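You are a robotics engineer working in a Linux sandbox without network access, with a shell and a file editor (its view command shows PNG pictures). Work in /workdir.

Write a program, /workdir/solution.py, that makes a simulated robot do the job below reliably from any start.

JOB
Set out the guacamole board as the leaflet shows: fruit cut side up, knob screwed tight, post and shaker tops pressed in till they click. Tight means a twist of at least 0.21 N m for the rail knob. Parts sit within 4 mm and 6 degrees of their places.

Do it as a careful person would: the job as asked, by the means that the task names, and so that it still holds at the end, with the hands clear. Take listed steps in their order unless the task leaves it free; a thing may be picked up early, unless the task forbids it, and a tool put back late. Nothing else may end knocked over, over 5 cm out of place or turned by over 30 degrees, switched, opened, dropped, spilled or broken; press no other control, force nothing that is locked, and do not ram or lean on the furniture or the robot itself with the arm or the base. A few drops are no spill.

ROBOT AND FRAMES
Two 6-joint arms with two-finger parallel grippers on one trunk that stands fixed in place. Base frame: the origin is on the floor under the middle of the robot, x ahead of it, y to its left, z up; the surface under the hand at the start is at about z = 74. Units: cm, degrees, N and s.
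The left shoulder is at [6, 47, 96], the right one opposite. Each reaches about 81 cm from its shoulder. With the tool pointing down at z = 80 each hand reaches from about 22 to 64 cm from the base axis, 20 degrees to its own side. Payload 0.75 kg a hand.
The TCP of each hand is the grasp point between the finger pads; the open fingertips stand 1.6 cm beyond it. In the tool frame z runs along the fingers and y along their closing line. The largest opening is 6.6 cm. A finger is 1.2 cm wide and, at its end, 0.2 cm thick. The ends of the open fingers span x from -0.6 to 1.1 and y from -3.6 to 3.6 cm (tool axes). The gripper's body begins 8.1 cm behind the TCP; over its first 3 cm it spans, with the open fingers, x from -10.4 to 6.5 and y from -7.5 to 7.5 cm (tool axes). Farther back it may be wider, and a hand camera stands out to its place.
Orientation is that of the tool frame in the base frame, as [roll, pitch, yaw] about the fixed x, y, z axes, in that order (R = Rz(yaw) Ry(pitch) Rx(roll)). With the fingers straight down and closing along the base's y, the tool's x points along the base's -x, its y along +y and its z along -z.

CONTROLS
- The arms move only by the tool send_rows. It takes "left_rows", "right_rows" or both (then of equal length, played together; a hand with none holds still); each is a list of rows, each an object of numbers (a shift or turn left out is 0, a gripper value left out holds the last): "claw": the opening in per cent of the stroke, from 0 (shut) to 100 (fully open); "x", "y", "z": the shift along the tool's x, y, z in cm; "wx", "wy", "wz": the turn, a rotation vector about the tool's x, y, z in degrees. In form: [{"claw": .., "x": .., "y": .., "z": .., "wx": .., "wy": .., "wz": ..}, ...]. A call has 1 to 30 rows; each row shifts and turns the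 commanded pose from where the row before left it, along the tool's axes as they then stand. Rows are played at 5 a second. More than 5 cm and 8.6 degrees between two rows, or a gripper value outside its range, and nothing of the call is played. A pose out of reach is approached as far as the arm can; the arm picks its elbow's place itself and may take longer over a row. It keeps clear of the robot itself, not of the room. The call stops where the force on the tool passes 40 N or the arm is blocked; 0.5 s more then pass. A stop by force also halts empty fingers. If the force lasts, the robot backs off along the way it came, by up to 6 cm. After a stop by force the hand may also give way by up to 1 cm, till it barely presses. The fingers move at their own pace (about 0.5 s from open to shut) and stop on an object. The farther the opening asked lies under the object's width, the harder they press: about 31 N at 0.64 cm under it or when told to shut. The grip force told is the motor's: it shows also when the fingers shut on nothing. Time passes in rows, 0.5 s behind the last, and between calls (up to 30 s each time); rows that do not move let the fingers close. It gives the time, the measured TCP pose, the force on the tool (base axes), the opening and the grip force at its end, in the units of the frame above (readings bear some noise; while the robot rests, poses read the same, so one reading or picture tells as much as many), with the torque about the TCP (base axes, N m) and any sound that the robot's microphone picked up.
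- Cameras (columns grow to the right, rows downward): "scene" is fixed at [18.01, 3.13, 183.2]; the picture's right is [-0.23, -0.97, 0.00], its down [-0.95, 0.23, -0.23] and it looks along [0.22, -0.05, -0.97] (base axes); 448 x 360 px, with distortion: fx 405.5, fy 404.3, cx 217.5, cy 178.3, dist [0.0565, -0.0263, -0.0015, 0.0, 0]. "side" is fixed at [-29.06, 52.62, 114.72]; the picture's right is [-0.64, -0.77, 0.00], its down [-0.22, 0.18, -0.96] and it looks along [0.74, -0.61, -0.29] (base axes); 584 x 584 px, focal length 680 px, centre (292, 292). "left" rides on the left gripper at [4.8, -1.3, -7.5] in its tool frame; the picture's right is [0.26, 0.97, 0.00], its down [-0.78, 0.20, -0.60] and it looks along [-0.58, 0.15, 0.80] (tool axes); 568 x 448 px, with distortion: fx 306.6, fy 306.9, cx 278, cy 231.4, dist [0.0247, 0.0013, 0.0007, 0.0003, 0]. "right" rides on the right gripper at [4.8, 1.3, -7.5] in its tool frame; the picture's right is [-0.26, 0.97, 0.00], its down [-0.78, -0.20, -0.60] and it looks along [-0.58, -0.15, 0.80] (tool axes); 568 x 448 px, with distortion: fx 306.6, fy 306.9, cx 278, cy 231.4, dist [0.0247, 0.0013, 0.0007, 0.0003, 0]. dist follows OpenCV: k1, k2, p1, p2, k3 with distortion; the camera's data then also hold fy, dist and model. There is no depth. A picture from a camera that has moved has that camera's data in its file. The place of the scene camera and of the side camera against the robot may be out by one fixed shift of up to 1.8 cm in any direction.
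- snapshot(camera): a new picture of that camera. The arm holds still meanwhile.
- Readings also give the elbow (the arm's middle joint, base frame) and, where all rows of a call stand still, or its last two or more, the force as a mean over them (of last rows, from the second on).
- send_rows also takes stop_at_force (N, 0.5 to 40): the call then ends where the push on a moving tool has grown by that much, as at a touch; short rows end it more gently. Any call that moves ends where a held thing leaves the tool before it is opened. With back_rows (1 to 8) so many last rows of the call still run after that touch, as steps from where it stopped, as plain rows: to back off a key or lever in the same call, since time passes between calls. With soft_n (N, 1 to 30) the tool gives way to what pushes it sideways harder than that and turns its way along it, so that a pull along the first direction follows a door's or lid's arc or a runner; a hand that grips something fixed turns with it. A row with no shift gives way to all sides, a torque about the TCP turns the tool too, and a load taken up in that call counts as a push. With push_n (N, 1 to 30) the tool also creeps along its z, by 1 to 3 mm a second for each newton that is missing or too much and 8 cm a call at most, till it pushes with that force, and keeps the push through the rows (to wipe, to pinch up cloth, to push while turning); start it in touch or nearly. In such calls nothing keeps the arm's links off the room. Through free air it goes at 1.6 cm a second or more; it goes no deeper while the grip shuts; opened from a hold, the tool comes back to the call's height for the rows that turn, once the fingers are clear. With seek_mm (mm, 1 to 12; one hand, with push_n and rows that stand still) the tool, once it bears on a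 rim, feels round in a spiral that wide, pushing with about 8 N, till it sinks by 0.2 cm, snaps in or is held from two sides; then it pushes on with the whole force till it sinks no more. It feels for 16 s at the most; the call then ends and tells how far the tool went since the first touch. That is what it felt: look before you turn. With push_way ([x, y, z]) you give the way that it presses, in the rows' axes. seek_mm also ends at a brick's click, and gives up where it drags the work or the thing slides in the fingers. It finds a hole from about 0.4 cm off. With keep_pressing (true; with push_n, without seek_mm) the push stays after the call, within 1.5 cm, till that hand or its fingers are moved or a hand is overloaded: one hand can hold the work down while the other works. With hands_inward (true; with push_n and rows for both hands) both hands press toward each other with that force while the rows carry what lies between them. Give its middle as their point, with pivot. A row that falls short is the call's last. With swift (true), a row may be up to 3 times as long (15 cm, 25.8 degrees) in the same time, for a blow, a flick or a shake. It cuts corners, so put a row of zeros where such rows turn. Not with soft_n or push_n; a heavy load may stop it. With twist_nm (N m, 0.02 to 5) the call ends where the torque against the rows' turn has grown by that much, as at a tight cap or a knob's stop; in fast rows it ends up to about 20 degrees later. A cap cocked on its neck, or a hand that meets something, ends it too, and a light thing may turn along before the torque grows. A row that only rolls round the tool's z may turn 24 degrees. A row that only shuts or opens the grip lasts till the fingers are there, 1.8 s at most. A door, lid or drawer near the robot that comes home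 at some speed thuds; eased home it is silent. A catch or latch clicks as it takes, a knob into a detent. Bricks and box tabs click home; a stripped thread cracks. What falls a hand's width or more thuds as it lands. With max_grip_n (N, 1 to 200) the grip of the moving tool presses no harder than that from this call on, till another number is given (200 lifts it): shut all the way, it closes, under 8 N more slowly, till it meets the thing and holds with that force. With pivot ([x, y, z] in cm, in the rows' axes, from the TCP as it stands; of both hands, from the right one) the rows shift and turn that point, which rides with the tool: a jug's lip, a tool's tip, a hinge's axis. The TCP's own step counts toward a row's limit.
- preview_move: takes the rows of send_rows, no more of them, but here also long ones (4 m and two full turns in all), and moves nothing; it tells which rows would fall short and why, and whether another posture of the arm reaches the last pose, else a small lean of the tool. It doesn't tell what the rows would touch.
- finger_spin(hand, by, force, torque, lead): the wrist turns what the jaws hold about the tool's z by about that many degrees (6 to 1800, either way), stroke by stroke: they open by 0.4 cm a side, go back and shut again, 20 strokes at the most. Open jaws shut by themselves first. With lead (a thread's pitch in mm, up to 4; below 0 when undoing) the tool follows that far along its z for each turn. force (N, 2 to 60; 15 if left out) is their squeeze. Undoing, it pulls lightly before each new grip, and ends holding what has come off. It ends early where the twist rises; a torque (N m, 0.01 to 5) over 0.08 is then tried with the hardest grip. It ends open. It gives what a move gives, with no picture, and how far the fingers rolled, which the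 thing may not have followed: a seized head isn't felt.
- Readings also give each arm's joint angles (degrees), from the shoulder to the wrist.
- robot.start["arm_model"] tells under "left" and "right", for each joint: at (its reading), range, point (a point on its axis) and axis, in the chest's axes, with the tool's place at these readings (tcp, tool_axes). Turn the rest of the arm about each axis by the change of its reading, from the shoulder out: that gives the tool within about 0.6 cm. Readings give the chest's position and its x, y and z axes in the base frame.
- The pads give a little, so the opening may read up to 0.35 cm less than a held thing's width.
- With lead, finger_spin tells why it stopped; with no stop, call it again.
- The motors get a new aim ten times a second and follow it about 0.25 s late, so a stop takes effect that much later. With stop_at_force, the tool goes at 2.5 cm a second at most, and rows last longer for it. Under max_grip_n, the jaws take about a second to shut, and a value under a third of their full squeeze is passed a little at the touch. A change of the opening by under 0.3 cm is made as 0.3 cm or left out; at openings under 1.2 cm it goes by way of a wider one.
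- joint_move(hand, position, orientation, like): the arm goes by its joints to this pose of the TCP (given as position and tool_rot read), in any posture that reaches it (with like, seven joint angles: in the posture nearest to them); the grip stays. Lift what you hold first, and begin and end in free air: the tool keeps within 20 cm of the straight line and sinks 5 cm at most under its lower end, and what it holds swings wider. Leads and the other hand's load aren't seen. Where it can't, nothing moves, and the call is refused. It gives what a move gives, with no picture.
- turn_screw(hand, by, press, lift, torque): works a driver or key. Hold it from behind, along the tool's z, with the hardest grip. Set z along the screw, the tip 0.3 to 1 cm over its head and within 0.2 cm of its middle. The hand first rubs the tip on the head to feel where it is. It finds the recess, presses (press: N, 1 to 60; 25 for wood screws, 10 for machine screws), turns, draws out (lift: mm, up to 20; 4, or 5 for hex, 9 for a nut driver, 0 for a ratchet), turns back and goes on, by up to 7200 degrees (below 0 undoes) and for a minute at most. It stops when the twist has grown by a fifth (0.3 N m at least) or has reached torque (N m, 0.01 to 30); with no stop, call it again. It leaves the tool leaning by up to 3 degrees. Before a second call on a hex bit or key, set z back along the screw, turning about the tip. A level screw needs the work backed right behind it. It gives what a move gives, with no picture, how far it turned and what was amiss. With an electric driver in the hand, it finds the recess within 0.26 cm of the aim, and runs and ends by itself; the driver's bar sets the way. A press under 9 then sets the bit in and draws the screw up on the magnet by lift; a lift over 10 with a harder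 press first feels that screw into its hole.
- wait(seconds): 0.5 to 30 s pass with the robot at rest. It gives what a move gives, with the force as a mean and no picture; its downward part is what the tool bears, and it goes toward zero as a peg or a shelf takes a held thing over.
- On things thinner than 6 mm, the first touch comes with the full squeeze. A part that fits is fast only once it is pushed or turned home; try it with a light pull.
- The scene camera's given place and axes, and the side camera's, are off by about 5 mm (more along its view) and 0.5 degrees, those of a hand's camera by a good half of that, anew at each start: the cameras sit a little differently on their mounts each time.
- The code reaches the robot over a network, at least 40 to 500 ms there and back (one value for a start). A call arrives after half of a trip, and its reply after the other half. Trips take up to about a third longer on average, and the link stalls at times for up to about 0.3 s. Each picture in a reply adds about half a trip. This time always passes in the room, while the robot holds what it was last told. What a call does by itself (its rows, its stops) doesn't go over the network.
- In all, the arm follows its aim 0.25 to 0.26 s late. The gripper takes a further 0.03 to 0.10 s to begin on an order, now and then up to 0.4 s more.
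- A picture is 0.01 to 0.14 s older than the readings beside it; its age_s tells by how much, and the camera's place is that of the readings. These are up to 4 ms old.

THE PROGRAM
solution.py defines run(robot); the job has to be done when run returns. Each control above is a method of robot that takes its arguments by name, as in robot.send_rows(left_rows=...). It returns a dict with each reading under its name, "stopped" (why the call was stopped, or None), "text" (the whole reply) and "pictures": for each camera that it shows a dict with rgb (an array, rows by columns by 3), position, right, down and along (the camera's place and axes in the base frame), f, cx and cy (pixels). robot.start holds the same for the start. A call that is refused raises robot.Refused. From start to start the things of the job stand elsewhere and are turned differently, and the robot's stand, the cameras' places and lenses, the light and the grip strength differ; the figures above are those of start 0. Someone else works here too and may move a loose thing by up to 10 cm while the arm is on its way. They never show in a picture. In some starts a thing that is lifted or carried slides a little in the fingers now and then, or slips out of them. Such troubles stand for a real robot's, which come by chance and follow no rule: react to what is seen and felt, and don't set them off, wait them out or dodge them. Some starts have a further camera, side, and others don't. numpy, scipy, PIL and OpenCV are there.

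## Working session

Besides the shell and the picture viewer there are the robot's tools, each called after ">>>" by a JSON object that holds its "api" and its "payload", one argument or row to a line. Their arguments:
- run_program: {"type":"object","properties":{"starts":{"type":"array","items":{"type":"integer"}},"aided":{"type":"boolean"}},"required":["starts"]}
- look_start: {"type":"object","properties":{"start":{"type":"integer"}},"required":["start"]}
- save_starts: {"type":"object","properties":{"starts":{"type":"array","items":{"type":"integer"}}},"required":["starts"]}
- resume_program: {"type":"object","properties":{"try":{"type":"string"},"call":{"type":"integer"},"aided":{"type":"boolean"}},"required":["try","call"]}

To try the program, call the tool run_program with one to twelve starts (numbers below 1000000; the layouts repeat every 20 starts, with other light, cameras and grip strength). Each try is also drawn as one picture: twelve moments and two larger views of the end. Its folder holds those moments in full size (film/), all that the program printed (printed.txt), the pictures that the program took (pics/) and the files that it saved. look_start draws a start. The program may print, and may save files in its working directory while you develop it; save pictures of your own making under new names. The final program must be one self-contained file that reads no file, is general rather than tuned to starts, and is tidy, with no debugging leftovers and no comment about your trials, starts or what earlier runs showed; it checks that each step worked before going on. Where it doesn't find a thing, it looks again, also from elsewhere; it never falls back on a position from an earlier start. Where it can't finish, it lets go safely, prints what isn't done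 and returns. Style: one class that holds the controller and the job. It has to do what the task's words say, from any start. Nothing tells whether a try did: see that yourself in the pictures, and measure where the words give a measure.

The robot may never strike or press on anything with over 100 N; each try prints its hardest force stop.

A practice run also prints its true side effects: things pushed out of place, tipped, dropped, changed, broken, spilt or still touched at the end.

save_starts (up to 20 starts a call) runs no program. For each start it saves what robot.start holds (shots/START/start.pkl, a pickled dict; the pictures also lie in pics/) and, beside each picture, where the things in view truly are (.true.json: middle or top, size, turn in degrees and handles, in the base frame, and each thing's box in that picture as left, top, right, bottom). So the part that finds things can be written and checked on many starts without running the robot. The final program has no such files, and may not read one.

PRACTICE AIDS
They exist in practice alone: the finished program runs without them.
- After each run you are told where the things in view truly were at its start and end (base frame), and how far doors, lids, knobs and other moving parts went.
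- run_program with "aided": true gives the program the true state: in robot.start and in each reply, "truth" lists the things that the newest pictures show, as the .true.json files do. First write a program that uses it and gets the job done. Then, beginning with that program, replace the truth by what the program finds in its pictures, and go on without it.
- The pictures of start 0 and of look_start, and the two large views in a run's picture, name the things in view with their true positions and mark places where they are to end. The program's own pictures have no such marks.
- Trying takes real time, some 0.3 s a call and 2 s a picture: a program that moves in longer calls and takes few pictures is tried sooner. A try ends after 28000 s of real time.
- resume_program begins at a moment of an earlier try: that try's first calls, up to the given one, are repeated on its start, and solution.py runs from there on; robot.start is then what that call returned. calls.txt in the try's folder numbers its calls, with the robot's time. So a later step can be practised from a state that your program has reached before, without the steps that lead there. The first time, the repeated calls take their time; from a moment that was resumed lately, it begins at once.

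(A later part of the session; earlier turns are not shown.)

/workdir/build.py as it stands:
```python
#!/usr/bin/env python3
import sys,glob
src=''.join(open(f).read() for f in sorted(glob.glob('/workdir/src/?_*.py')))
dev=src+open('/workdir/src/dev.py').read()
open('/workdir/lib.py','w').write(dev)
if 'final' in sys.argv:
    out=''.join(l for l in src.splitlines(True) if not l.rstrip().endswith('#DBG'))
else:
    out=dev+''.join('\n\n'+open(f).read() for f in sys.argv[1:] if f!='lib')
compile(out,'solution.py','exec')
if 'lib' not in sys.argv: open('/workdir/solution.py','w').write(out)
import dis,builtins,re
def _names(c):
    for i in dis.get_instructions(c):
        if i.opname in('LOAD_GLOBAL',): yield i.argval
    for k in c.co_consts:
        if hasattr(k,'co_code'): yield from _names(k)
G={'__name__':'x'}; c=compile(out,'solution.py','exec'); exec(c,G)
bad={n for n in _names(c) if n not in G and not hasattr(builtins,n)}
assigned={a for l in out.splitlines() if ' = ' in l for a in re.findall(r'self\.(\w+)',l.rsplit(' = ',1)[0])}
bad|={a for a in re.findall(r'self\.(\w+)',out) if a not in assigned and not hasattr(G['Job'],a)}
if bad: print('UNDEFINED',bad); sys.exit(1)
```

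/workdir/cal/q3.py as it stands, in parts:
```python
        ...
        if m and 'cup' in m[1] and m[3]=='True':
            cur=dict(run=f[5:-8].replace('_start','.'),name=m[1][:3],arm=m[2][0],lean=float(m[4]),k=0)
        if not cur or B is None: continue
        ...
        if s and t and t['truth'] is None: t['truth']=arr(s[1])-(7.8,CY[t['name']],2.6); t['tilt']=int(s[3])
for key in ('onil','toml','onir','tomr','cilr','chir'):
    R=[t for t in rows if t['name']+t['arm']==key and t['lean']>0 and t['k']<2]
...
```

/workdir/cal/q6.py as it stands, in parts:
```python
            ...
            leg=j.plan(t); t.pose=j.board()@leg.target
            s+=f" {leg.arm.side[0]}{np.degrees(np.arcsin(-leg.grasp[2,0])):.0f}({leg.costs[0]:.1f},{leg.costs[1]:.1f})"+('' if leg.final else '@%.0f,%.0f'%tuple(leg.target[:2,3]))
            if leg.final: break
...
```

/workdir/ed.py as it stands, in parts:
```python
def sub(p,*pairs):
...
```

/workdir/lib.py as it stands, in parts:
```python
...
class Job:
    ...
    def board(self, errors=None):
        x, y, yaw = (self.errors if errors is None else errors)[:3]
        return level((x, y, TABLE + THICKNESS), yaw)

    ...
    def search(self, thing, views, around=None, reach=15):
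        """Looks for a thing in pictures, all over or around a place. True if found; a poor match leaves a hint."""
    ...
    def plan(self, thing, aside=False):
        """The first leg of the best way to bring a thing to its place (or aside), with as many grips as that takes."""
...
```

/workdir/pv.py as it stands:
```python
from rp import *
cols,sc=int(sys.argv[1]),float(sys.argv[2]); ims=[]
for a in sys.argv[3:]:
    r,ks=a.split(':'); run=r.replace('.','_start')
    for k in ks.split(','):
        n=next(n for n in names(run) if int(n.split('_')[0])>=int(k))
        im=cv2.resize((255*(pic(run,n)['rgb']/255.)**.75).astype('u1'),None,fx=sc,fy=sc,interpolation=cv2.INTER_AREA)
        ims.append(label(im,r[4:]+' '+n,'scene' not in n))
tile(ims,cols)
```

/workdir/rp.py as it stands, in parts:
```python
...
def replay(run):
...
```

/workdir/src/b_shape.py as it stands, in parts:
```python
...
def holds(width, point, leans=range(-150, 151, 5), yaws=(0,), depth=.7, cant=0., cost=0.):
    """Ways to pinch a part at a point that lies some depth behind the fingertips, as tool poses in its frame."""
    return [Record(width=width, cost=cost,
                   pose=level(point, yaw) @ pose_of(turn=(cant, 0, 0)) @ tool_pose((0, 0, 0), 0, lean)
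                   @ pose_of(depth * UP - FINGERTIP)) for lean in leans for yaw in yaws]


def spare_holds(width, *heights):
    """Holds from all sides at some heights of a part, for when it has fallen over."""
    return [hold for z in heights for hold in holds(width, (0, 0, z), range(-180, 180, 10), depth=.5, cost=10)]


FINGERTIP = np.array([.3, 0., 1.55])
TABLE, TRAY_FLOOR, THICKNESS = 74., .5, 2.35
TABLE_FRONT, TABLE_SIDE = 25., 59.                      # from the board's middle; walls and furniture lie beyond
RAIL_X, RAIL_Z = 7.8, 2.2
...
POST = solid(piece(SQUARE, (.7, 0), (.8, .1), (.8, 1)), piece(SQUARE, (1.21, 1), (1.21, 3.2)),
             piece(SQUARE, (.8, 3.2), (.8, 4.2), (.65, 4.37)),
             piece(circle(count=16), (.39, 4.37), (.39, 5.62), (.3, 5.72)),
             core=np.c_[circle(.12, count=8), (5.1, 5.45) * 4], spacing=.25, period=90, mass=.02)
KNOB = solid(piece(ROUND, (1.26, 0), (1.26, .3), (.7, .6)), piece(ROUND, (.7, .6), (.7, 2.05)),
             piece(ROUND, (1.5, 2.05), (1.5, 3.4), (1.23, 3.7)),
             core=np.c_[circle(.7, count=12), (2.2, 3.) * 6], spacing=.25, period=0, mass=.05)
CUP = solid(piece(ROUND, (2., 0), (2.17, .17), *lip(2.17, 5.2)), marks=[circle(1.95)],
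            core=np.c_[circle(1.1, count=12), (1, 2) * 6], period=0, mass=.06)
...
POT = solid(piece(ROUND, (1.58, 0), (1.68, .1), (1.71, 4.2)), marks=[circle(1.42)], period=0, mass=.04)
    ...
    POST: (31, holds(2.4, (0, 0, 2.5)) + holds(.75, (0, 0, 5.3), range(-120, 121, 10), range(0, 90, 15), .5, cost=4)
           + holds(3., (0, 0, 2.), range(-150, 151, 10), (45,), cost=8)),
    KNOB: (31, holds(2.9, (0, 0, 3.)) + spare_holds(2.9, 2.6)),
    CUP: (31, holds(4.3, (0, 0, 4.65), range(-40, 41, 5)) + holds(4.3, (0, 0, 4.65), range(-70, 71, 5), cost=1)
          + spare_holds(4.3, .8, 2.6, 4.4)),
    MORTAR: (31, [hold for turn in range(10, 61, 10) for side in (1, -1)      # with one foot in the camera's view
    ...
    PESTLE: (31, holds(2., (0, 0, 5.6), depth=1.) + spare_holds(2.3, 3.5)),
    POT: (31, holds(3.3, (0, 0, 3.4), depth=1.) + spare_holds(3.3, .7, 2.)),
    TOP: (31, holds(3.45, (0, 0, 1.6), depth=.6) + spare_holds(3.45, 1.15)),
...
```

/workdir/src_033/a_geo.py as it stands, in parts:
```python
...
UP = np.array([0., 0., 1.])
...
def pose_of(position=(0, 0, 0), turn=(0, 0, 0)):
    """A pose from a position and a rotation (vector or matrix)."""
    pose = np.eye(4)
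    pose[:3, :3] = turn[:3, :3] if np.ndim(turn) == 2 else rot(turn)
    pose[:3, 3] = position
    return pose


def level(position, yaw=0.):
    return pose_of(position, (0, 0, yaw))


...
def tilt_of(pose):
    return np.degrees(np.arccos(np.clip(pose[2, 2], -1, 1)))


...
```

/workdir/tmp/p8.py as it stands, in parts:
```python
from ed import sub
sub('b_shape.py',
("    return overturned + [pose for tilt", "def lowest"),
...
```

```bash
cd /workdir && tail -1 tmp/o1.txt; sed -i "s/lean=float(m\[4\]),k=0)/lean=float(m[4]),k=0,hs=np.zeros(2),miss=0)/; s/for key in ('onil','toml',/for key in (/" cal/q3.py; python cal/q3.py; for r in 022_start155 029_start337; do awk '/LEG tomato cup left True/{p=1} p&&/square/{exit} p' runs/$r/out.txt | grep -E 'closed|grip|innov|line up|settle|stage|TRUTH t|hole' | sed -e 's/board \[.*//' -e 's/  */ /g' -e 's/ [0-9]*s\]/]/' | cut -c1-90 | sed -n '/closed/,$p'; done
```

```text
516 | tom l40(1.3,2.3) | oni r40(1.0,2.2) | cil l10(0.1,0.2)@-9,4 r15(0.1,0.4) | chi r10(0.1,0.2)
onir 31 fail1 0 fail2 2 believed in hole (rad,tan) [-0.17  0.12] [0.12 0.15] z 2.54
    021.137 0 lean 35.0 r 68 stage 2 bel [-0.02 -0.08  2.82] [-0.38 -0.11  0.63] true [1.22 1.41] 177 miss [ 0.15 -0.1 ]
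    029.328 0 lean 40.0 r 70 stage 2 bel [ 0.06 -0.35  2.67] [ 0.32 -0.28  2.39] true [ 0.26 -0.24] 3 miss [-0.44 -0.1 ]
tomr 3 fail1 0 fail2 0 believed in hole (rad,tan) [-0.18 -0.01] [0.03 0.04] z 2.53
cilr 39 fail1 5 fail2 0 believed in hole (rad,tan) [-0.1  -0.01] [0.08 0.04] z 2.75
    020.108 0 lean 40.0 r 61 stage 1 bel [0.29 0.1  3.55] true [0.33 0.17] 0 miss [-0.02  0.04]
    020.113 0 lean 35.0 r 62 stage 1 bel [0.13 0.04 3.46] true [0.32 0.01] 0 miss [-0.07  0.01]
    020.113 1 lean 35.0 r 62 stage 1 bel [ 0.1  -0.06  3.4 ] true [ 0.27 -0.04] 2 miss [0.01 0.07]
    029.330 0 lean 40.0 r 59 stage 1 bel [0.13 0.05 3.46] true [0.32 0.16] 1 miss [-0.05  0.11]
    029.375 0 lean 20.0 r 62 stage 1 bel [0.07 0.07 3.26] true [0.16 0.03] 1 miss [-0.12 -0.2 ]
chir 38 fail1 1 fail2 0 believed in hole (rad,tan) [-0.14 -0.01] [0.14 0.05] z 2.73
    020.116 0 lean 10.0 r 57 stage 1 bel [0.05 0.21 3.11] true [0.08 0.27] 1 miss [ 0.16 -0.07]
[306] closed 4.29 33.40 [ 0.12 0.06 0.3 -0.09 -0.34 3.39]
[308] grip 0.82 0.79 [ 0.06 0.03 0.04 0.12 -0.08 0.96]
[308] innov [ 0.05 -0.01 0.09 0.2 0.07 -0.03]
[308] hole 0.94 128.46 [ 0.03 -0.03 -0.09] -0.22 True
[308] line up [ 0.47 0.13 -0.14 -0.55 0.16 0. ]
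[308] settle [ 0.41 -0.55] 1.48
[309] settle [ 0.39 -0.08] 2.08
[310] settle [ 0.02 -0.08] 2.56
[311] settle [ 0.01 -0.05] 2.78
[312] stage 2.70 [-0.01 0. 3.19 0.98 0.39 -2.02]
[313] grip 0.82 0.79 [ 0.03 0. -0.05 0.2 0.1 0.45]
[313] innov [ 0. 0.05 0.01 0.11 0.09 -0.05]
[313] TRUTH tomato cup [7.64 4.78 5.85] foot 3.25 yaw 53.00 tilt 1 
[315] grip 0.78 0.76 [-0.02 -0.01 -0. -0.09 0.37 0.4 ]
[315] innov [-0.01 0.04 0.03 0.05 0.09 -0.1 ]
[315] hole 0.93 127.40 [ 0.02 -0.06 -0.1 ] -0.14 True
[315] line up [ 0.2 -0.15 -0.5 -1.97 1.14 0. ]
[316] settle [ 0.12 -0.11] 1.99
[317] settle [ 0.1 -0.04] 2.11
[318] settle [ 0.14 -0.15] 1.98
[319] settle [ 0.13 -0.1 ] 2.18
[320] settle [-0.03 -0.12] 2.11
[321] settle [-0.05 0. ] 2.51
[322] stage 2.70 [ 0.08 0.01 3.06 0.79 0.21 -3.74]
[323] stage 1.50 [ 0.1 -0.05 1.47 0.53 -0.06 -3.93]
[324] stage 0.25 [-0.1 0.08 -0.04 0.84 0.5 -3.94]
[325] grip 0.78 0.72 [ 0.04 -0.06 -0.08 1.83 0.07 -0.91]
[325] innov [-0. 0.09 0.02 -0.1 0.12 -0.09]
[325] hole 0.56 43.31 [-0.06 -0.11 -0.12] 2.87 True
[282] closed 4.28 23.00 [-0.03 0.08 0.02 0.66 0.24 -0.81]
[284] grip 0.75 0.79 [ 0.09 0.02 0.02 -0.3 0.11 0.17]
[284] innov [ 0.05 -0.07 0.05 0.09 0.14 0. ]
[284] hole 0.94 124.42 [-0.01 0.01 -0.04] -1.12 True
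[284] line up [ 0.29 -0.2 -0.06 -0.38 0.16 0. ]
[284] settle [ 0.06 -0.64] 1.40
[285] settle [-0.12 0.02] 2.04
[286] settle [ 0.04 -0.17] 1.67
[287] settle [-0.02 -0.05] 1.61
[288] stage 2.70 [ 0.15 0.06 3.21 0.38 -0.96 -0.04]
[289] grip 0.77 0.76 [ 0.01 0.03 -0.03 -0.36 -1.45 0.18]
[289] innov [ 0.04 -0.07 0.02 0.21 0.18 0.04]
[289] TRUTH tomato cup [7.69 4.75 5.75] foot 3.15 yaw -85.00 tilt 1 
[291] grip 0.84 0.75 [-0.05 -0.03 0.06 -0.5 -0.09 -0.15]
[291] innov [ 0.03 -0.08 -0.01 0.14 0.17 0.03]
[291] hole 0.94 122.79 [-0.02 0.09 -0.02] -0.09 True
[291] line up [ 0.27 -0.29 -0.38 0.07 2.55 -0. ]
[292] settle [-0.04 -0.6 ] 1.17
[293] settle [-0.13 -0.19] 1.40
[294] settle [ 0.01 -0.04] 1.33
[295] stage 2.70 [-0.06 0.21 2.93 -0.23 -0.28 1.41]
[296] stage 1.50 [ 0.04 0.14 1.2 -0.07 -0.37 1.6 ]
[297] stage 0.25 [ 0.02 0.13 0.05 0.24 -0.1 1.64]
[298] grip 0.74 0.66 [ 0.17 -0.04 -0.16 0.89 0.64 -0.51]
[298] innov [ 0.05 0. -0.02 -0.02 0.15 -0.01]
[298] hole 0.69 46.11 [-0.03 0.07 -0.24] 1.17 True
```

```bash
cd /workdir && tail -1 tmp/o1.txt; ./build.py final && awk 'length>120' solution.py; grep -nE 'DBG|note\(|trace_|checkpoint' solution.py; rm -rf src_034; cp -r src src_034
```

```text
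516 | tom l40(1.3,2.3) | oni r40(1.0,2.2) | cil l10(0.1,0.2)@-9,4 r15(0.1,0.4) | chi r10(0.1,0.2)
```

>>> {"api": "run_program", "payload": {
  "starts": [539,559,522,525,526,530,531,532,534,535,537,538]
}}

```text
start 539: the program ran to its end; ended at 1199 s after 709 calls; force stops 0; side effects: none; picture: runs/034_start539/film.png
truly, at the start (base frame, cm): guacamole board middle [54.7, -9.2, 75.2], turned -86.0 degrees; cup rail middle [35.1, -7.0, 74.6], turned -96.0 degrees; onion cup middle [58.6, -35.4, 77.1], turned -90.0 degrees; tomato cup middle [51.8, 15.6, 77.1], turned -54.0 degrees; cilantro cup middle [45.2, 17.8, 77.1], turned -90.0 degrees; chili cup middle [71.9, -39.1, 76.6], turned 178.0 degrees; stone mortar middle [60.8, 31.8, 77.4], turned 128.0 degrees; stone pestle middle [54.6, -46.0, 78.0], turned -55.0 degrees; halved avocado middle [46.0, 27.8, 75.9], turned 90.0 degrees; halved lime middle [37.7, -36.0, 75.8], turned -90.0 degrees; halved avocado middle [38.6, 27.8, 75.9], turned 90.0 degrees; halved lime middle [35.3, -48.9, 75.8], turned 0.0 degrees; salt pot middle [52.9, -34.3, 76.6], turned -149.0 degrees; pepper pot middle [52.7, -40.0, 76.6], turned -6.0 degrees; rail post middle [69.3, 18.6, 76.2], turned 105.0 degrees; rail knob middle [38.0, 17.8, 76.3], turned -90.0 degrees
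truly, at the end (base frame, cm): guacamole board middle [54.5, -9.2, 75.2], turned -86.0 degrees; cup rail middle [62.3, -8.8, 79.2], turned -86.0 degrees; onion cup middle [61.4, 2.1, 78.9], turned -63.0 degrees; tomato cup middle [61.9, -4.0, 78.9], turned -96.0 degrees; cilantro cup middle [62.7, -13.5, 78.9], turned -79.0 degrees; chili cup middle [63.1, -19.6, 78.9], turned -134.0 degrees; stone mortar middle [50.3, -9.5, 78.2], turned 155.0 degrees; stone pestle middle [56.5, -15.6, 78.8], turned -69.0 degrees; halved avocado middle [53.2, 1.9, 76.7], turned 92.0 degrees; halved lime middle [47.0, -24.5, 76.7], turned -146.0 degrees; halved avocado middle [45.7, 1.4, 76.7], turned 93.0 degrees; halved lime middle [46.9, -18.5, 76.7], turned -8.0 degrees; salt pot middle [52.9, -19.4, 77.4], turned -128.0 degrees; pepper pot middle [53.3, -24.4, 77.4], turned 52.0 degrees; rail post middle [62.3, -8.8, 78.2], turned -179.0 degrees; rail knob middle [62.3, -8.8, 81.6], turned -153.0 degrees
Trying again: the lime is not seen where it was.
The board is set out.

start 559: the program ran to its end; ended at 1278 s after 694 calls; force stops 0; side effects: none; picture: runs/034_start559/film.png
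truly, at the start (base frame, cm): guacamole board middle [54.7, -9.2, 75.2], turned -86.0 degrees; cup rail middle [35.1, -7.0, 74.6], turned -96.0 degrees; onion cup middle [58.6, -35.4, 77.1], turned -90.0 degrees; tomato cup middle [51.8, 15.6, 77.1], turned -54.0 degrees; cilantro cup middle [45.2, 17.8, 77.1], turned -90.0 degrees; chili cup middle [71.9, -39.1, 76.6], turned 178.0 degrees; stone mortar middle [60.8, 31.8, 77.4], turned 128.0 degrees; stone pestle middle [54.6, -46.0, 78.0], turned -55.0 degrees; halved avocado middle [46.0, 27.8, 75.9], turned 90.0 degrees; halved lime middle [37.7, -36.0, 75.8], turned -90.0 degrees; halved avocado middle [38.6, 27.8, 75.9], turned 90.0 degrees; halved lime middle [35.3, -48.9, 75.8], turned 0.0 degrees; salt pot middle [52.9, -34.3, 76.6], turned -149.0 degrees; pepper pot middle [52.7, -40.0, 76.6], turned -6.0 degrees; rail post middle [69.3, 18.6, 76.2], turned 105.0 degrees; rail knob middle [38.0, 17.8, 76.3], turned -90.0 degrees
truly, at the end (base frame, cm): guacamole board middle [54.3, -9.4, 75.2], turned -86.0 degrees; cup rail middle [62.1, -8.9, 79.2], turned -86.0 degrees; onion cup middle [61.2, 2.0, 78.9], turned -26.0 degrees; tomato cup middle [61.7, -4.2, 78.9], turned -93.0 degrees; cilantro cup middle [62.4, -13.6, 78.9], turned -59.0 degrees; chili cup middle [62.9, -19.8, 78.9], turned -139.0 degrees; stone mortar middle [50.0, -9.7, 78.2], turned 155.0 degrees; stone pestle middle [56.2, -15.7, 78.8], turned -68.0 degrees; halved avocado middle [52.8, 1.9, 76.7], turned 92.0 degrees; halved lime middle [47.0, -24.5, 76.7], turned 22.0 degrees; halved avocado middle [45.5, 1.3, 76.7], turned 94.0 degrees; halved lime middle [46.6, -18.6, 76.7], turned 30.0 degrees; salt pot middle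 [52.7, -19.5, 77.4], turned -125.0 degrees; pepper pot middle [53.0, -24.4, 77.4], turned 54.0 degrees; rail post middle [62.1, -8.9, 78.2], turned -179.0 degrees; rail knob middle [62.1, -8.9, 81.6], turned -149.0 degrees
The board is set out.

start 522: the program ran to its end; ended at 1317 s after 771 calls; force stops 0; side effects: none; picture: runs/034_start522/film.png
truly, at the start (base frame, cm): guacamole board middle [54.5, -4.1, 75.2], turned -89.0 degrees; cup rail middle [35.4, -5.2, 74.6], turned -99.0 degrees; onion cup middle [58.9, -30.4, 77.1], turned -92.0 degrees; tomato cup middle [52.4, 23.0, 77.1], turned -70.0 degrees; cilantro cup middle [45.1, 23.8, 77.1], turned -86.0 degrees; chili cup middle [73.2, -31.6, 76.6], turned 10.0 degrees; stone mortar middle [63.5, 38.7, 77.3], turned 92.0 degrees; stone pestle middle [51.1, -42.2, 78.0], turned -92.0 degrees; halved avocado middle [45.1, 33.8, 75.9], turned 94.0 degrees; halved lime middle [38.0, -30.4, 75.8], turned -92.0 degrees; halved avocado middle [37.8, 33.2, 75.9], turned 94.0 degrees; halved lime middle [34.8, -40.8, 75.9], turned 160.0 degrees; salt pot middle [51.7, -34.5, 76.6], turned -137.0 degrees; pepper pot middle [44.3, -36.8, 76.6], turned 132.0 degrees; rail post middle [60.4, 22.2, 77.4], turned 32.0 degrees; rail knob middle [35.7, 20.4, 76.3], turned -117.0 degrees
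truly, at the end (base frame, cm): guacamole board middle [54.4, -4.1, 75.2], turned -89.0 degrees; cup rail middle [62.2, -4.1, 79.2], turned -88.0 degrees; onion cup middle [61.9, 6.9, 78.9], turned -76.0 degrees; tomato cup middle [62.1, 0.7, 78.9], turned -165.0 degrees; cilantro cup middle [62.4, -8.7, 78.9], turned -101.0 degrees; chili cup middle [62.5, -14.9, 78.9], turned 49.0 degrees; stone mortar middle [50.2, -4.2, 78.2], turned 32.0 degrees; stone pestle middle [56.2, -10.5, 78.8], turned -90.0 degrees; halved avocado middle [53.4, 7.1, 76.7], turned 89.0 degrees; halved lime middle [46.5, -19.0, 76.7], turned 11.0 degrees; halved avocado middle [46.2, 7.0, 76.7], turned 92.0 degrees; halved lime middle [46.5, -13.0, 76.7], turned -133.0 degrees; salt pot middle [52.3, -14.2, 77.4], turned -88.0 degrees; pepper pot middle [52.5, -19.2, 77.4], turned 175.0 degrees; rail post middle [62.2, -4.0, 78.2], turned -1.0 degrees; rail knob middle [62.2, -4.0, 81.6], turned -161.0 degrees
Trying again: the shaker top has turned too far in the fingers.
The board is set out.

start 525: the program ran to its end; ended at 1034 s after 658 calls; force stops 0; side effects: none; picture: runs/034_start525/film.png
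truly, at the start (base frame, cm): guacamole board middle [49.1, -9.0, 75.2], turned -95.0 degrees; cup rail middle [29.7, -12.2, 74.6], turned -92.0 degrees; onion cup middle [55.4, -32.5, 77.1], turned 44.0 degrees; tomato cup middle [46.4, 19.4, 77.1], turned -93.0 degrees; cilantro cup middle [38.8, 19.9, 77.1], turned -93.0 degrees; chili cup middle [68.3, -44.8, 76.6], turned -9.0 degrees; stone mortar middle [53.9, 30.8, 77.4], turned -111.0 degrees; stone pestle middle [47.2, -47.2, 78.0], turned -90.0 degrees; halved avocado middle [40.2, 29.7, 75.9], turned 87.0 degrees; halved lime middle [32.4, -34.3, 75.8], turned 149.0 degrees; halved avocado middle [32.8, 30.2, 75.9], turned 87.0 degrees; halved lime middle [35.3, -46.6, 75.8], turned 164.0 degrees; salt pot middle [47.4, -34.4, 76.6], turned -90.0 degrees; pepper pot middle [47.4, -40.8, 76.6], turned -90.0 degrees; rail post middle [55.9, 19.1, 77.4], turned 94.0 degrees; rail knob middle [31.3, 18.7, 76.3], turned -27.0 degrees
truly, at the end (base frame, cm): guacamole board middle [49.0, -9.1, 75.2], turned -95.0 degrees; cup rail middle [56.7, -9.7, 79.2], turned 86.0 degrees; onion cup middle [57.6, 1.1, 78.9], turned 19.0 degrees; tomato cup middle [57.1, -5.1, 78.9], turned -30.0 degrees; cilantro cup middle [56.4, -14.5, 78.9], turned -106.0 degrees; chili cup middle [55.9, -20.6, 78.9], turned 33.0 degrees; stone mortar middle [44.7, -8.7, 78.2], turned -94.0 degrees; stone pestle middle [50.0, -15.6, 78.8], turned -112.0 degrees; halved avocado middle [42.0, 2.9, 76.7], turned 85.0 degrees; halved lime middle [39.6, -23.1, 76.7], turned -79.0 degrees; halved avocado middle [49.3, 2.2, 76.7], turned 85.0 degrees; halved lime middle [39.9, -17.1, 76.7], turned 144.0 degrees; salt pot middle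 [46.0, -18.8, 77.4], turned -40.0 degrees; pepper pot middle [45.5, -23.9, 77.4], turned -48.0 degrees; rail post middle [56.7, -9.7, 78.2], turned -4.0 degrees; rail knob middle [56.7, -9.7, 81.6], turned -77.0 degrees
Trying again: the lime is not seen where it was.
The board is set out.

start 526: the program ran to its end; ended at 2146 s after 1048 calls; force stops 0; side effects: none; picture: runs/034_start526/film.png
truly, at the start (base frame, cm): guacamole board middle [54.2, -3.7, 75.2], turned -88.0 degrees; cup rail middle [35.8, -0.7, 74.6], turned -89.0 degrees; onion cup middle [59.7, -30.2, 77.1], turned -90.0 degrees; tomato cup middle [52.3, 20.9, 77.1], turned -12.0 degrees; cilantro cup middle [44.2, 22.2, 77.1], turned -87.0 degrees; chili cup middle [73.6, -37.0, 76.6], turned 15.0 degrees; stone mortar middle [56.7, 39.8, 77.3], turned -63.0 degrees; stone pestle middle [55.4, -41.7, 78.0], turned 40.0 degrees; halved avocado middle [44.5, 32.2, 75.9], turned 93.0 degrees; halved lime middle [38.8, -30.8, 75.8], turned -90.0 degrees; halved avocado middle [34.8, 31.1, 75.9], turned -88.0 degrees; halved lime middle [38.5, -43.8, 75.8], turned -54.0 degrees; salt pot middle [52.4, -29.4, 76.6], turned -90.0 degrees; pepper pot middle [54.0, -34.6, 76.6], turned 69.0 degrees; rail post middle [66.4, 25.2, 76.9], turned 9.0 degrees; rail knob middle [37.0, 21.9, 76.3], turned -87.0 degrees
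truly, at the end (base frame, cm): guacamole board middle [54.0, -3.9, 75.2], turned -89.0 degrees; cup rail middle [61.8, -3.7, 79.2], turned -89.0 degrees; onion cup middle [61.5, 7.2, 78.9], turned -67.0 degrees; tomato cup middle [61.6, 1.1, 78.9], turned -95.0 degrees; cilantro cup middle [62.0, -8.4, 78.9], turned -103.0 degrees; chili cup middle [73.4, -44.4, 76.2], turned -1.0 degrees; stone mortar middle [49.8, -3.9, 78.2], turned 152.0 degrees; stone pestle middle [55.8, -10.2, 78.8], turned 71.0 degrees; halved avocado middle [53.0, 7.4, 76.7], turned 91.0 degrees; halved lime middle [46.1, -18.8, 76.7], turned -154.0 degrees; halved avocado middle [45.8, 7.3, 76.7], turned 92.0 degrees; halved lime middle [45.9, -12.8, 76.7], turned -29.0 degrees; salt pot middle [52.0, -13.9, 77.4], turned -97.0 degrees; pepper pot middle [52.2, -18.9, 77.4], turned 121.0 degrees; rail post middle [61.8, -3.7, 78.2], turned -89.0 degrees; rail knob middle [61.8, -3.7, 81.6], turned 151.0 degrees
Trying again: the chili cup slipped out of the fingers.
Trying again: the mortar did not go in.
Trying again: the mortar did not go in.
Not done: chili cup.

start 530: the program ran to its end; ended at 1208 s after 721 calls; force stops 0; side effects: none; picture: runs/034_start530/film.png
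truly, at the start (base frame, cm): guacamole board middle [48.1, -11.9, 75.2], turned -85.0 degrees; cup rail middle [29.2, -14.8, 74.6], turned -88.0 degrees; onion cup middle [61.9, -40.4, 76.6], turned 53.0 degrees; tomato cup middle [47.6, 15.5, 77.1], turned -94.0 degrees; cilantro cup middle [40.0, 16.1, 77.1], turned -94.0 degrees; chili cup middle [70.7, -45.6, 76.6], turned -142.0 degrees; stone mortar middle [52.5, 24.8, 77.4], turned -94.0 degrees; stone pestle middle [47.2, -52.2, 78.0], turned -90.0 degrees; halved avocado middle [41.6, 26.0, 75.9], turned 86.0 degrees; halved lime middle [33.4, -43.2, 75.8], turned -179.0 degrees; halved avocado middle [32.9, 26.1, 75.9], turned -9.0 degrees; halved lime middle [33.8, -49.6, 75.8], turned -90.0 degrees; salt pot middle [48.2, -40.1, 76.6], turned -36.0 degrees; pepper pot middle [52.2, -46.6, 76.6], turned 66.0 degrees; rail post middle [56.3, 12.9, 77.4], turned 8.0 degrees; rail knob middle [34.5, 14.9, 76.3], turned 179.0 degrees
truly, at the end (base frame, cm): guacamole board middle [48.1, -12.0, 75.2], turned -85.0 degrees; cup rail middle [55.8, -11.3, 79.2], turned -85.0 degrees; onion cup middle [54.8, -0.5, 78.9], turned 50.0 degrees; tomato cup middle [55.4, -6.6, 78.9], turned -178.0 degrees; cilantro cup middle [56.2, -16.0, 78.9], turned -87.0 degrees; chili cup middle [56.8, -22.1, 78.9], turned -82.0 degrees; stone mortar middle [43.9, -12.3, 78.2], turned 153.0 degrees; stone pestle middle [50.2, -18.2, 78.8], turned -94.0 degrees; halved avocado middle [39.3, -1.4, 76.7], turned 95.0 degrees; halved lime middle [41.0, -27.4, 76.7], turned -56.0 degrees; halved avocado middle [46.2, -0.6, 76.7], turned 94.0 degrees; halved lime middle [40.6, -21.5, 76.7], turned -9.0 degrees; salt pot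 middle [46.6, -22.1, 77.4], turned 29.0 degrees; pepper pot middle [47.1, -27.1, 77.4], turned 128.0 degrees; rail knob middle [55.8, -11.3, 81.6], turned 140.0 degrees; shaker top middle [47.1, -27.1, 79.9], turned 59.0 degrees
Trying again: the avocado has turned too far in the fingers.
The board is set out.

start 531: the program ran to its end; ended at 1210 s after 621 calls; force stops 0; side effects: none; picture: runs/034_start531/film.png
truly, at the start (base frame, cm): guacamole board middle [49.8, -9.6, 75.2], turned -92.0 degrees; cup rail middle [31.5, -13.4, 74.6], turned -85.0 degrees; onion cup middle [55.1, -38.3, 77.1], turned -170.0 degrees; tomato cup middle [45.9, 16.7, 77.1], turned -94.0 degrees; cilantro cup middle [36.4, 17.5, 77.1], turned 179.0 degrees; chili cup middle [65.4, -35.3, 76.6], turned -119.0 degrees; stone mortar middle [51.7, 35.2, 77.1], turned -27.0 degrees; stone pestle middle [47.2, -47.2, 78.0], turned -90.0 degrees; halved avocado middle [39.8, 27.1, 75.9], turned 86.0 degrees; halved lime middle [54.1, -45.6, 75.8], turned 91.0 degrees; halved avocado middle [32.4, 27.6, 75.9], turned 86.0 degrees; halved lime middle [31.7, -40.7, 75.8], turned -86.0 degrees; salt pot middle [41.7, -35.4, 76.6], turned -61.0 degrees; pepper pot middle [48.6, -38.0, 76.6], turned 100.0 degrees; rail post middle [62.2, 19.3, 76.9], turned -37.0 degrees; rail knob middle [31.1, 17.8, 76.3], turned -94.0 degrees
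truly, at the end (base frame, cm): guacamole board middle [49.7, -9.6, 75.2], turned -92.0 degrees; cup rail middle [57.5, -9.9, 79.2], turned -91.0 degrees; onion cup middle [57.8, 1.0, 78.9], turned -66.0 degrees; tomato cup middle [57.6, -5.2, 78.9], turned 168.0 degrees; cilantro cup middle [57.4, -14.7, 78.9], turned -175.0 degrees; chili cup middle [57.1, -20.8, 78.9], turned -88.0 degrees; stone mortar middle [45.5, -9.4, 78.2], turned -91.0 degrees; stone pestle middle [51.0, -16.1, 78.8], turned -113.0 degrees; halved avocado middle [49.3, 1.5, 76.7], turned 89.0 degrees; halved lime middle [41.1, -18.1, 76.7], turned 117.0 degrees; halved avocado middle [42.2, 1.9, 76.7], turned 88.0 degrees; halved lime middle [41.0, -24.0, 76.7], turned 27.0 degrees; salt pot middle [47.2, -19.6, 77.4], turned -12.0 degrees; pepper pot middle [46.9, -24.6, 77.4], turned 142.0 degrees; rail post middle [57.5, -9.9, 78.2], turned -91.0 degrees; rail knob middle [57.5, -9.9, 81.6], turned -143.0 degrees
Trying again: the avocado has turned too far in the fingers.
The board is set out.

start 532: the program ran to its end; ended at 1417 s after 740 calls; force stops 0; side effects: none; picture: runs/034_start532/film.png
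truly, at the start (base frame, cm): guacamole board middle [48.2, -2.2, 75.2], turned -88.0 degrees; cup rail middle [30.3, 1.4, 74.6], turned -89.0 degrees; onion cup middle [53.1, -27.1, 77.1], turned 135.0 degrees; tomato cup middle [46.6, 24.4, 77.1], turned 90.0 degrees; cilantro cup middle [38.2, 24.6, 77.1], turned -87.0 degrees; chili cup middle [66.1, -33.0, 76.6], turned -86.0 degrees; stone mortar middle [50.2, 38.3, 77.4], turned -174.0 degrees; stone pestle middle [46.8, -41.6, 78.0], turned -90.0 degrees; halved avocado middle [38.4, 34.6, 75.9], turned 93.0 degrees; halved lime middle [33.5, -30.1, 75.8], turned -90.0 degrees; halved avocado middle [31.0, 34.1, 75.9], turned 93.0 degrees; halved lime middle [32.1, -40.9, 75.8], turned -60.0 degrees; salt pot middle [54.2, -40.2, 76.6], turned -151.0 degrees; pepper pot middle [47.1, -35.2, 76.6], turned -90.0 degrees; rail post middle [63.4, 30.9, 76.9], turned 40.0 degrees; rail knob middle [30.1, 23.2, 76.3], turned 41.0 degrees
truly, at the end (base frame, cm): guacamole board middle [48.1, -2.4, 75.2], turned -88.0 degrees; cup rail middle [55.9, -2.2, 79.2], turned -88.0 degrees; onion cup middle [55.4, 8.8, 78.9], turned 176.0 degrees; tomato cup middle [55.7, 2.6, 78.9], turned 114.0 degrees; cilantro cup middle [56.1, -6.8, 78.9], turned -95.0 degrees; chili cup middle [56.2, -13.0, 78.9], turned -51.0 degrees; stone mortar middle [43.9, -2.5, 78.2], turned -86.0 degrees; stone pestle middle [49.8, -8.7, 78.8], turned -120.0 degrees; halved avocado middle [46.8, 9.1, 76.7], turned 91.0 degrees; halved lime middle [40.1, -17.4, 76.7], turned -158.0 degrees; halved avocado middle [39.6, 8.7, 76.7], turned 91.0 degrees; halved lime middle [40.1, -11.2, 76.7], turned -100.0 degrees; salt pot middle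 [46.1, -12.4, 77.4], turned -95.0 degrees; pepper pot middle [46.2, -17.4, 77.4], turned -40.0 degrees; rail post middle [55.9, -2.1, 78.2], turned 0.0 degrees; rail knob middle [55.9, -2.1, 81.6], turned 112.0 degrees
The board is set out.

start 534: the program ran to its end; ended at 1278 s after 711 calls; force stops 0; side effects: none; picture: runs/034_start534/film.png
truly, at the start (base frame, cm): guacamole board middle [53.2, -8.5, 75.2], turned -90.0 degrees; cup rail middle [35.1, -11.3, 74.6], turned -85.0 degrees; onion cup middle [67.4, -43.5, 76.6], turned -8.0 degrees; tomato cup middle [51.2, 18.2, 77.1], turned -87.0 degrees; cilantro cup middle [43.6, 17.7, 77.1], turned -87.0 degrees; chili cup middle [61.6, -33.6, 77.1], turned -110.0 degrees; stone mortar middle [54.8, 28.0, 77.4], turned -87.0 degrees; stone pestle middle [51.5, -46.9, 78.0], turned -91.0 degrees; halved avocado middle [44.1, 27.3, 75.9], turned -84.0 degrees; halved lime middle [38.4, -35.2, 75.8], turned -91.0 degrees; halved avocado middle [35.2, 29.2, 75.9], turned 105.0 degrees; halved lime middle [38.2, -44.0, 75.8], turned -91.0 degrees; salt pot middle [53.7, -34.8, 76.6], turned 20.0 degrees; pepper pot middle [51.9, -40.5, 76.6], turned -91.0 degrees; rail post middle [61.1, 16.2, 77.4], turned -64.0 degrees; rail knob middle [35.6, 14.3, 76.3], turned 115.0 degrees
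truly, at the end (base frame, cm): guacamole board middle [52.9, -8.7, 75.2], turned -91.0 degrees; cup rail middle [60.7, -8.8, 79.2], turned -90.0 degrees; onion cup middle [60.7, 2.1, 78.9], turned -1.0 degrees; tomato cup middle [60.7, -4.1, 78.9], turned 177.0 degrees; cilantro cup middle [60.7, -13.5, 78.9], turned -92.0 degrees; chili cup middle [60.6, -19.7, 78.9], turned -66.0 degrees; stone mortar middle [48.7, -8.7, 78.2], turned -89.0 degrees; stone pestle middle [54.4, -15.2, 78.8], turned 156.0 degrees; halved avocado middle [52.4, 2.6, 76.7], turned 88.0 degrees; halved lime middle [44.6, -17.5, 76.7], turned -38.0 degrees; halved avocado middle [45.1, 2.5, 76.7], turned 90.0 degrees; halved lime middle [44.4, -23.4, 76.7], turned 29.0 degrees; salt pot middle [50.6, -18.7, 77.4], turned 62.0 degrees; pepper pot middle [50.5, -23.8, 77.4], turned -45.0 degrees; rail post middle [60.7, -8.8, 78.2], turned -93.0 degrees; rail knob middle [60.7, -8.8, 81.6], turned 73.0 degrees
Trying again: the pestle slipped out of the fingers.
Trying again: the avocado has turned too far in the fingers.
The board is set out.

start 535: the program ran to its end; ended at 1396 s after 771 calls; force stops 0; side effects: none; picture: runs/034_start535/film.png
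truly, at the start (base frame, cm): guacamole board middle [49.8, -8.0, 75.2], turned -88.0 degrees; cup rail middle [31.6, -9.8, 74.6], turned -85.0 degrees; onion cup middle [56.5, -36.2, 77.1], turned 174.0 degrees; tomato cup middle [46.7, 19.6, 77.1], turned -89.0 degrees; cilantro cup middle [39.1, 19.5, 77.1], turned -89.0 degrees; chili cup middle [66.0, -43.6, 76.6], turned -29.0 degrees; stone mortar middle [54.0, 31.0, 77.4], turned -154.0 degrees; stone pestle middle [45.3, -43.1, 78.0], turned -41.0 degrees; halved avocado middle [39.9, 29.1, 75.9], turned -60.0 degrees; halved lime middle [33.8, -35.8, 75.8], turned -90.0 degrees; halved avocado middle [30.6, 27.0, 75.9], turned -96.0 degrees; halved lime middle [31.5, -47.2, 75.8], turned -104.0 degrees; salt pot middle [47.4, -34.4, 76.6], turned -90.0 degrees; pepper pot middle [39.9, -42.1, 76.6], turned -94.0 degrees; rail post middle [62.7, 15.4, 76.9], turned 4.0 degrees; rail knob middle [33.9, 16.6, 76.3], turned 17.0 degrees
truly, at the end (base frame, cm): guacamole board middle [49.5, -8.3, 75.2], turned -89.0 degrees; cup rail middle [57.3, -8.2, 79.2], turned -88.0 degrees; onion cup middle [56.9, 2.7, 78.9], turned 153.0 degrees; tomato cup middle [57.1, -3.5, 78.9], turned -170.0 degrees; cilantro cup middle [57.5, -12.9, 78.9], turned -106.0 degrees; chili cup middle [57.6, -19.0, 78.9], turned 7.0 degrees; stone mortar middle [45.3, -8.3, 78.2], turned 31.0 degrees; stone pestle middle [51.2, -14.7, 78.8], turned -64.0 degrees; halved avocado middle [48.6, 3.0, 76.7], turned 91.0 degrees; halved lime middle [41.4, -23.2, 76.7], turned 14.0 degrees; halved avocado middle [41.2, 2.8, 76.7], turned 91.0 degrees; halved lime middle [41.6, -17.2, 76.7], turned -70.0 degrees; salt pot middle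 [47.5, -18.4, 77.4], turned -45.0 degrees; pepper pot middle [47.5, -23.4, 77.4], turned -35.0 degrees; rail post middle [57.3, -8.2, 78.2], turned -91.0 degrees; rail knob middle [57.3, -8.2, 81.6], turned -38.0 degrees
Trying again: the tomato cup slipped out of the fingers.
Trying again: the cilantro cup slipped out of the fingers.
Trying again: the cilantro cup stands otherwise than planned.
Trying again: the mortar did not go in.
The board is set out.

start 537: the program ran to its end; ended at 1267 s after 687 calls; force stops 0; side effects: none; picture: runs/034_start537/film.png
truly, at the start (base frame, cm): guacamole board middle [44.7, -8.6, 75.2], turned -89.0 degrees; cup rail middle [27.5, -14.1, 74.6], turned -89.0 degrees; onion cup middle [63.3, -34.8, 76.6], turned 106.0 degrees; tomato cup middle [43.3, 18.0, 77.1], turned -86.0 degrees; cilantro cup middle [35.7, 17.5, 77.1], turned -86.0 degrees; chili cup middle [49.7, -43.0, 77.1], turned -90.0 degrees; stone mortar middle [46.8, 27.9, 77.4], turned -86.0 degrees; stone pestle middle [42.2, -47.2, 78.0], turned -90.0 degrees; halved avocado middle [35.8, 27.5, 75.9], turned 94.0 degrees; halved lime middle [27.9, -37.1, 75.8], turned -75.0 degrees; halved avocado middle [28.4, 26.9, 75.9], turned 94.0 degrees; halved lime middle [28.8, -44.6, 75.8], turned -90.0 degrees; salt pot middle [41.0, -34.0, 76.6], turned 24.0 degrees; pepper pot middle [42.3, -39.3, 76.6], turned -179.0 degrees; rail post middle [49.4, 14.9, 77.4], turned -166.0 degrees; rail knob middle [30.0, 15.6, 76.3], turned -8.0 degrees
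truly, at the end (base frame, cm): guacamole board middle [44.6, -8.6, 75.2], turned -89.0 degrees; cup rail middle [52.4, -8.6, 79.2], turned -89.0 degrees; onion cup middle [52.3, 2.4, 78.9], turned 129.0 degrees; tomato cup middle [52.4, -3.8, 78.9], turned 172.0 degrees; cilantro cup middle [52.5, -13.2, 78.9], turned -66.0 degrees; chili cup middle [52.5, -19.4, 78.9], turned -47.0 degrees; stone mortar middle [40.4, -8.6, 78.2], turned -90.0 degrees; stone pestle middle [46.3, -15.0, 78.8], turned -110.0 degrees; halved avocado middle [43.7, 2.7, 76.7], turned 91.0 degrees; halved lime middle [36.5, -23.4, 76.7], turned -136.0 degrees; halved avocado middle [36.4, 2.6, 76.7], turned 92.0 degrees; halved lime middle [36.5, -17.5, 76.7], turned -19.0 degrees; salt pot middle [42.5, -18.7, 77.4], turned 32.0 degrees; pepper pot middle [42.6, -23.7, 77.4], turned -117.0 degrees; rail post middle [52.4, -8.5, 78.2], turned 91.0 degrees; rail knob middle [52.4, -8.5, 81.6], turned -45.0 degrees
Trying again: the mortar slipped out of the fingers.
Trying again: the mortar did not go in.
The board is set out.

start 538: the program ran to its end; ended at 1210 s after 590 calls; force stops 0; side effects: none; picture: runs/034_start538/film.png
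truly, at the start (base frame, cm): guacamole board middle [50.1, -9.5, 75.2], turned -87.0 degrees; cup rail middle [32.8, -10.9, 74.6], turned -88.0 degrees; onion cup middle [67.4, -41.1, 76.6], turned 119.0 degrees; tomato cup middle [47.6, 19.5, 77.1], turned -94.0 degrees; cilantro cup middle [40.0, 20.1, 77.1], turned -94.0 degrees; chili cup middle [56.9, -32.7, 77.1], turned -69.0 degrees; stone mortar middle [52.5, 28.8, 77.4], turned -94.0 degrees; stone pestle middle [47.2, -47.2, 78.0], turned -90.0 degrees; halved avocado middle [41.6, 30.0, 75.9], turned 86.0 degrees; halved lime middle [33.8, -35.8, 75.8], turned -90.0 degrees; halved avocado middle [34.2, 30.5, 75.9], turned 86.0 degrees; halved lime middle [33.8, -44.6, 75.8], turned -90.0 degrees; salt pot middle [47.4, -34.4, 76.6], turned -90.0 degrees; pepper pot middle [47.4, -40.8, 76.6], turned -90.0 degrees; rail post middle [56.9, 16.5, 77.4], turned -32.0 degrees; rail knob middle [30.5, 18.0, 76.3], turned -128.0 degrees
truly, at the end (base frame, cm): guacamole board middle [50.0, -9.6, 75.2], turned -87.0 degrees; cup rail middle [57.7, -9.3, 79.2], turned -87.0 degrees; onion cup middle [57.3, 1.6, 78.9], turned -160.0 degrees; tomato cup middle [57.6, -4.5, 78.9], turned -45.0 degrees; cilantro cup middle [58.0, -13.9, 78.9], turned -66.0 degrees; chili cup middle [58.3, -20.1, 78.9], turned -29.0 degrees; stone mortar middle [45.8, -9.8, 78.2], turned 151.0 degrees; stone pestle middle [51.8, -15.9, 78.8], turned -107.0 degrees; halved avocado middle [41.6, 1.3, 76.7], turned 94.0 degrees; halved lime middle [42.3, -24.6, 76.7], turned 25.0 degrees; halved avocado middle [48.7, 1.6, 76.7], turned 95.0 degrees; halved lime middle [42.1, -18.9, 76.7], turned -101.0 degrees; salt pot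 middle [48.2, -19.7, 77.4], turned -46.0 degrees; pepper pot middle [48.4, -24.7, 77.4], turned -37.0 degrees; rail post middle [57.7, -9.2, 78.2], turned -86.0 degrees; rail knob middle [57.7, -9.2, 81.6], turned 174.0 degrees
The board is set out.
```

```bash
cd /workdir; cp solution.py solution_034.py; ls runs/034_start526; ls runs/034_start526/pics | grep png | sed 's/.png//; s/_right/r/; s/_left/l/; s/_scene/S/' | sort -n | awk '$1+0>440 && $1+0<760' | tr '\n' ' '
```

```text
calls.txt
film
film.png
pics
printed.txt
solution.py
442l 446l 457l 459l 463l 466r 475S 477l 480l 484l 490l 493r 495r 499r 510r 514r 516r 523S 525r 527r 534r 536r 538r 540S 542r 544r 546r 548r 550r 552r 554r 556r 558r 560r 563r 570S 572r 574r 577l 580l 582l 585l 589l 591l 603l 605l 607l 619l 621l 623l 634l 636l 638l 650l 655l 666l 668l 670l 672l 674l 676l 678l 681l 686l 688l 695l 697l 699l 705l 707l 714l 716l 718l 725l 729l 737l 739l 741l 743l 745l 747l 749l 751l 755l 757l 
```

```bash
cd /workdir && ./py pv.py 4 .6 034.526:527,534,542,548,591,605,621,650
```

```text
(no output)
```

View /workdir/tmp/a.png

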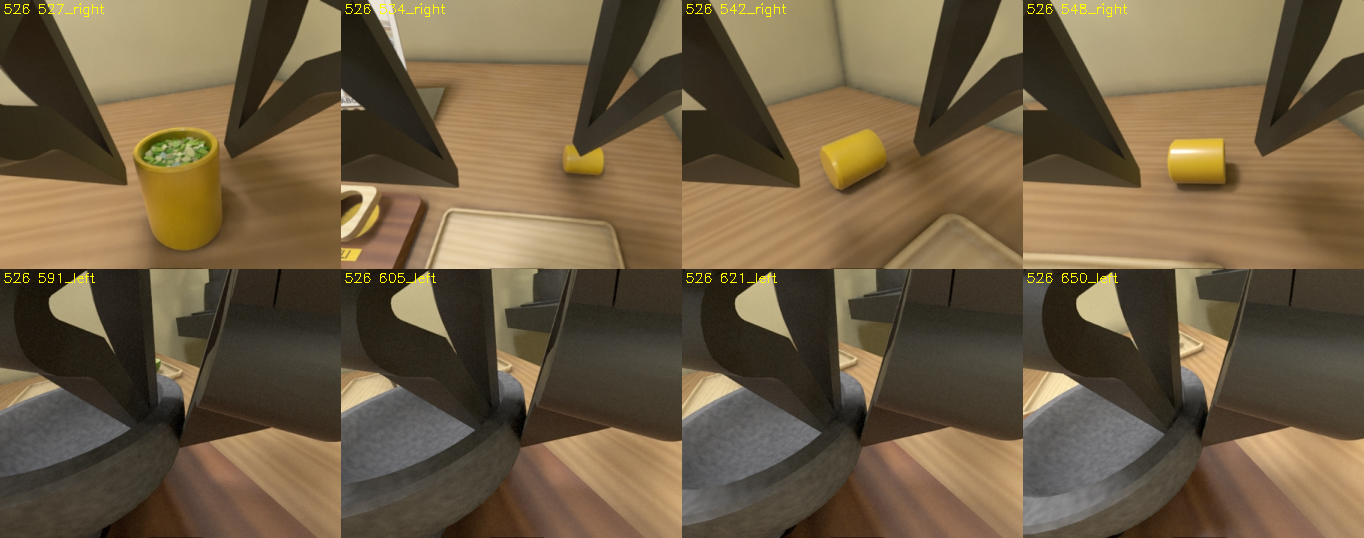

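```bash
cd /workdir && python - <<'E'
from ed import sub
sub('b_shape.py',
'''

FINGERTIP = ''','''

def end_holds(shape, depth):
    """Holds by both ends of a part, for when it lies so that the fingers can't get at its sides."""
    return [hold for cant in (90, -90) for hold in holds(shape.height, shape.height / 2 * UP,
                                                         range(0, shape.period or 1, 10), (0,), depth, cant, 15)]


FINGERTIP = ''',
'''           + holds(3., (0, 0, 2.), range(-150, 151, 10), (45,), cost=8)),''',
'''           + holds(3., (0, 0, 2.), range(-150, 151, 10), (45,), cost=8) + end_holds(POST, .4)),''',
'''spare_holds(2.9, 2.6)),''','''spare_holds(2.9, 2.6) + end_holds(KNOB, 0)),''',
'''spare_holds(4.3, .8, 2.6, 4.4)),''','''spare_holds(4.3, .8, 2.6, 4.4) + end_holds(CUP, -.8)),''',
'''spare_holds(3.3, .7, 2.)),''','''spare_holds(3.3, .7, 2.) + end_holds(POT, -.4)),''')
E
./build.py lib; grep -n -A8 '^def levelled' src/a_geo.py; cat > cal/q7.py <<'E'
from rp import *
lib.note=lambda *a:0
j,V=replay('034_start526')
j.search(j.things[0],V)
j.rail_home=level((35.8,-.7,74),0)
for t in j.steps[:6]: t.pose=j.board()@t.place
t=j.steps[6]
for yaw in (90,-90,60,120,30,0,180):
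  for x in (73.4,78):
    t.pose=level((x,-44.4,76.17),yaw)@pose_of(turn=(0,90,0))@level(-2.6*UP); s=f'{yaw} {x}'
    for k in range(5):
        leg=j.plan(t)
        if not leg: s+=' none'; break
        t.pose=j.board()@leg.target
        s+=f" {leg.arm.side[0]} w{leg.width}({leg.costs[0]:.1f},{leg.costs[1]:.1f})"+('' if leg.final else '@%.0f,%.0f'%tuple(leg.target[:2,3])+'t%.0f'%tilt_of(t.pose))
        if leg.final: break
    print(s,flush=True)
E
timeout 500 ./py cal/q7.py; sed -n '496,514p' runs/034_start526/calls.txt | tr '\n' ';'; python - <<'E'
import glob,os
N=sorted(int(os.path.basename(f).split('_')[0]) for f in glob.glob('/workdir/runs/034_start526/pics/*.png'))[4:]
S=[int(l.split()[0]) for l in open('/workdir/runs/034_start526/calls.txt') if 'snapshot' in l]
print(len(N),len(S),[(n,s) for n,s in zip(N,S) if 520<n<541])
E
```

```text
56:def levelled(pose):
57-    """The pose set upright if it nearly is."""
58-    return level(pose[:3, 3] + (pose[:3, 2] - UP) * 2, yaw_of(pose)) if tilt_of(pose) < 12 else pose
59-
60-
61-def wrap(angle, period=360.):
62-    return (angle + period / 2) % period - period / 2
63-
64-
90 73.4 r w5.2(15.8,15.1)@-7,-4t90 r w4.3(1.8,1.1)
90 78 r w5.2(16.6,15.1)@-7,-4t90 r w4.3(1.8,1.1)
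-90 73.4 r w5.2(15.8,15.1)@-9,-2t90 r w4.3(1.6,1.5)
-90 78 r w5.2(16.6,15.1)@-9,-2t90 r w4.3(1.6,1.5)
60 73.4 r w4.3(11.5,10.3)@-7,-4t90 r w4.3(1.8,1.1)
60 78 none
120 73.4 r w4.3(3.1,2.0)
120 78 r w5.2(17.7,15.1)@-7,-4t90 r w4.3(1.8,1.1)
30 73.4 r w4.3(10.8,11.0)@-7,-4t90 r w4.3(1.8,1.1)
30 78 r w4.3(11.7,11.6)@-7,-4t90 r w4.3(1.8,1.1)
0 73.4 r w4.3(11.1,11.0)@-7,-4t90 r w4.3(1.8,1.1)
0 78 r w4.3(11.4,12.6)@-7,-4t90 r w4.3(1.8,1.1)
180 73.4 r w4.3(2.5,2.0)
180 78 r w4.3(2.3,2.0)
496 989.5 s snapshot;497 993.0 s send_rows;498 993.4 s snapshot;499 997.5 s send_rows;500 997.8 s snapshot;501 1001.3 s send_rows;502 1001.7 s snapshot;503 1009.4 s send_rows;504 1009.8 s snapshot;505 1012.5 s send_rows;506 1012.8 s snapshot;507 1014.8 s send_rows;508 1015.1 s snapshot;509 1018.8 s send_rows;510 1019.2 s snapshot;511 1022.1 s send_rows;512 1022.4 s snapshot;513 1025.3 s send_rows;514 1025.7 s snapshot;294 294 [(523, 477), (525, 479), (527, 481), (534, 488), (536, 490), (538, 492), (540, 494)]
```

>>> {"api": "save_starts", "payload": {
  "starts": [526]
}}

```text
shots/526: start.pkl, pics/000_scene.true.json, pics/000_right.true.json, pics/000_left.true.json, pics/000_side.true.json
```

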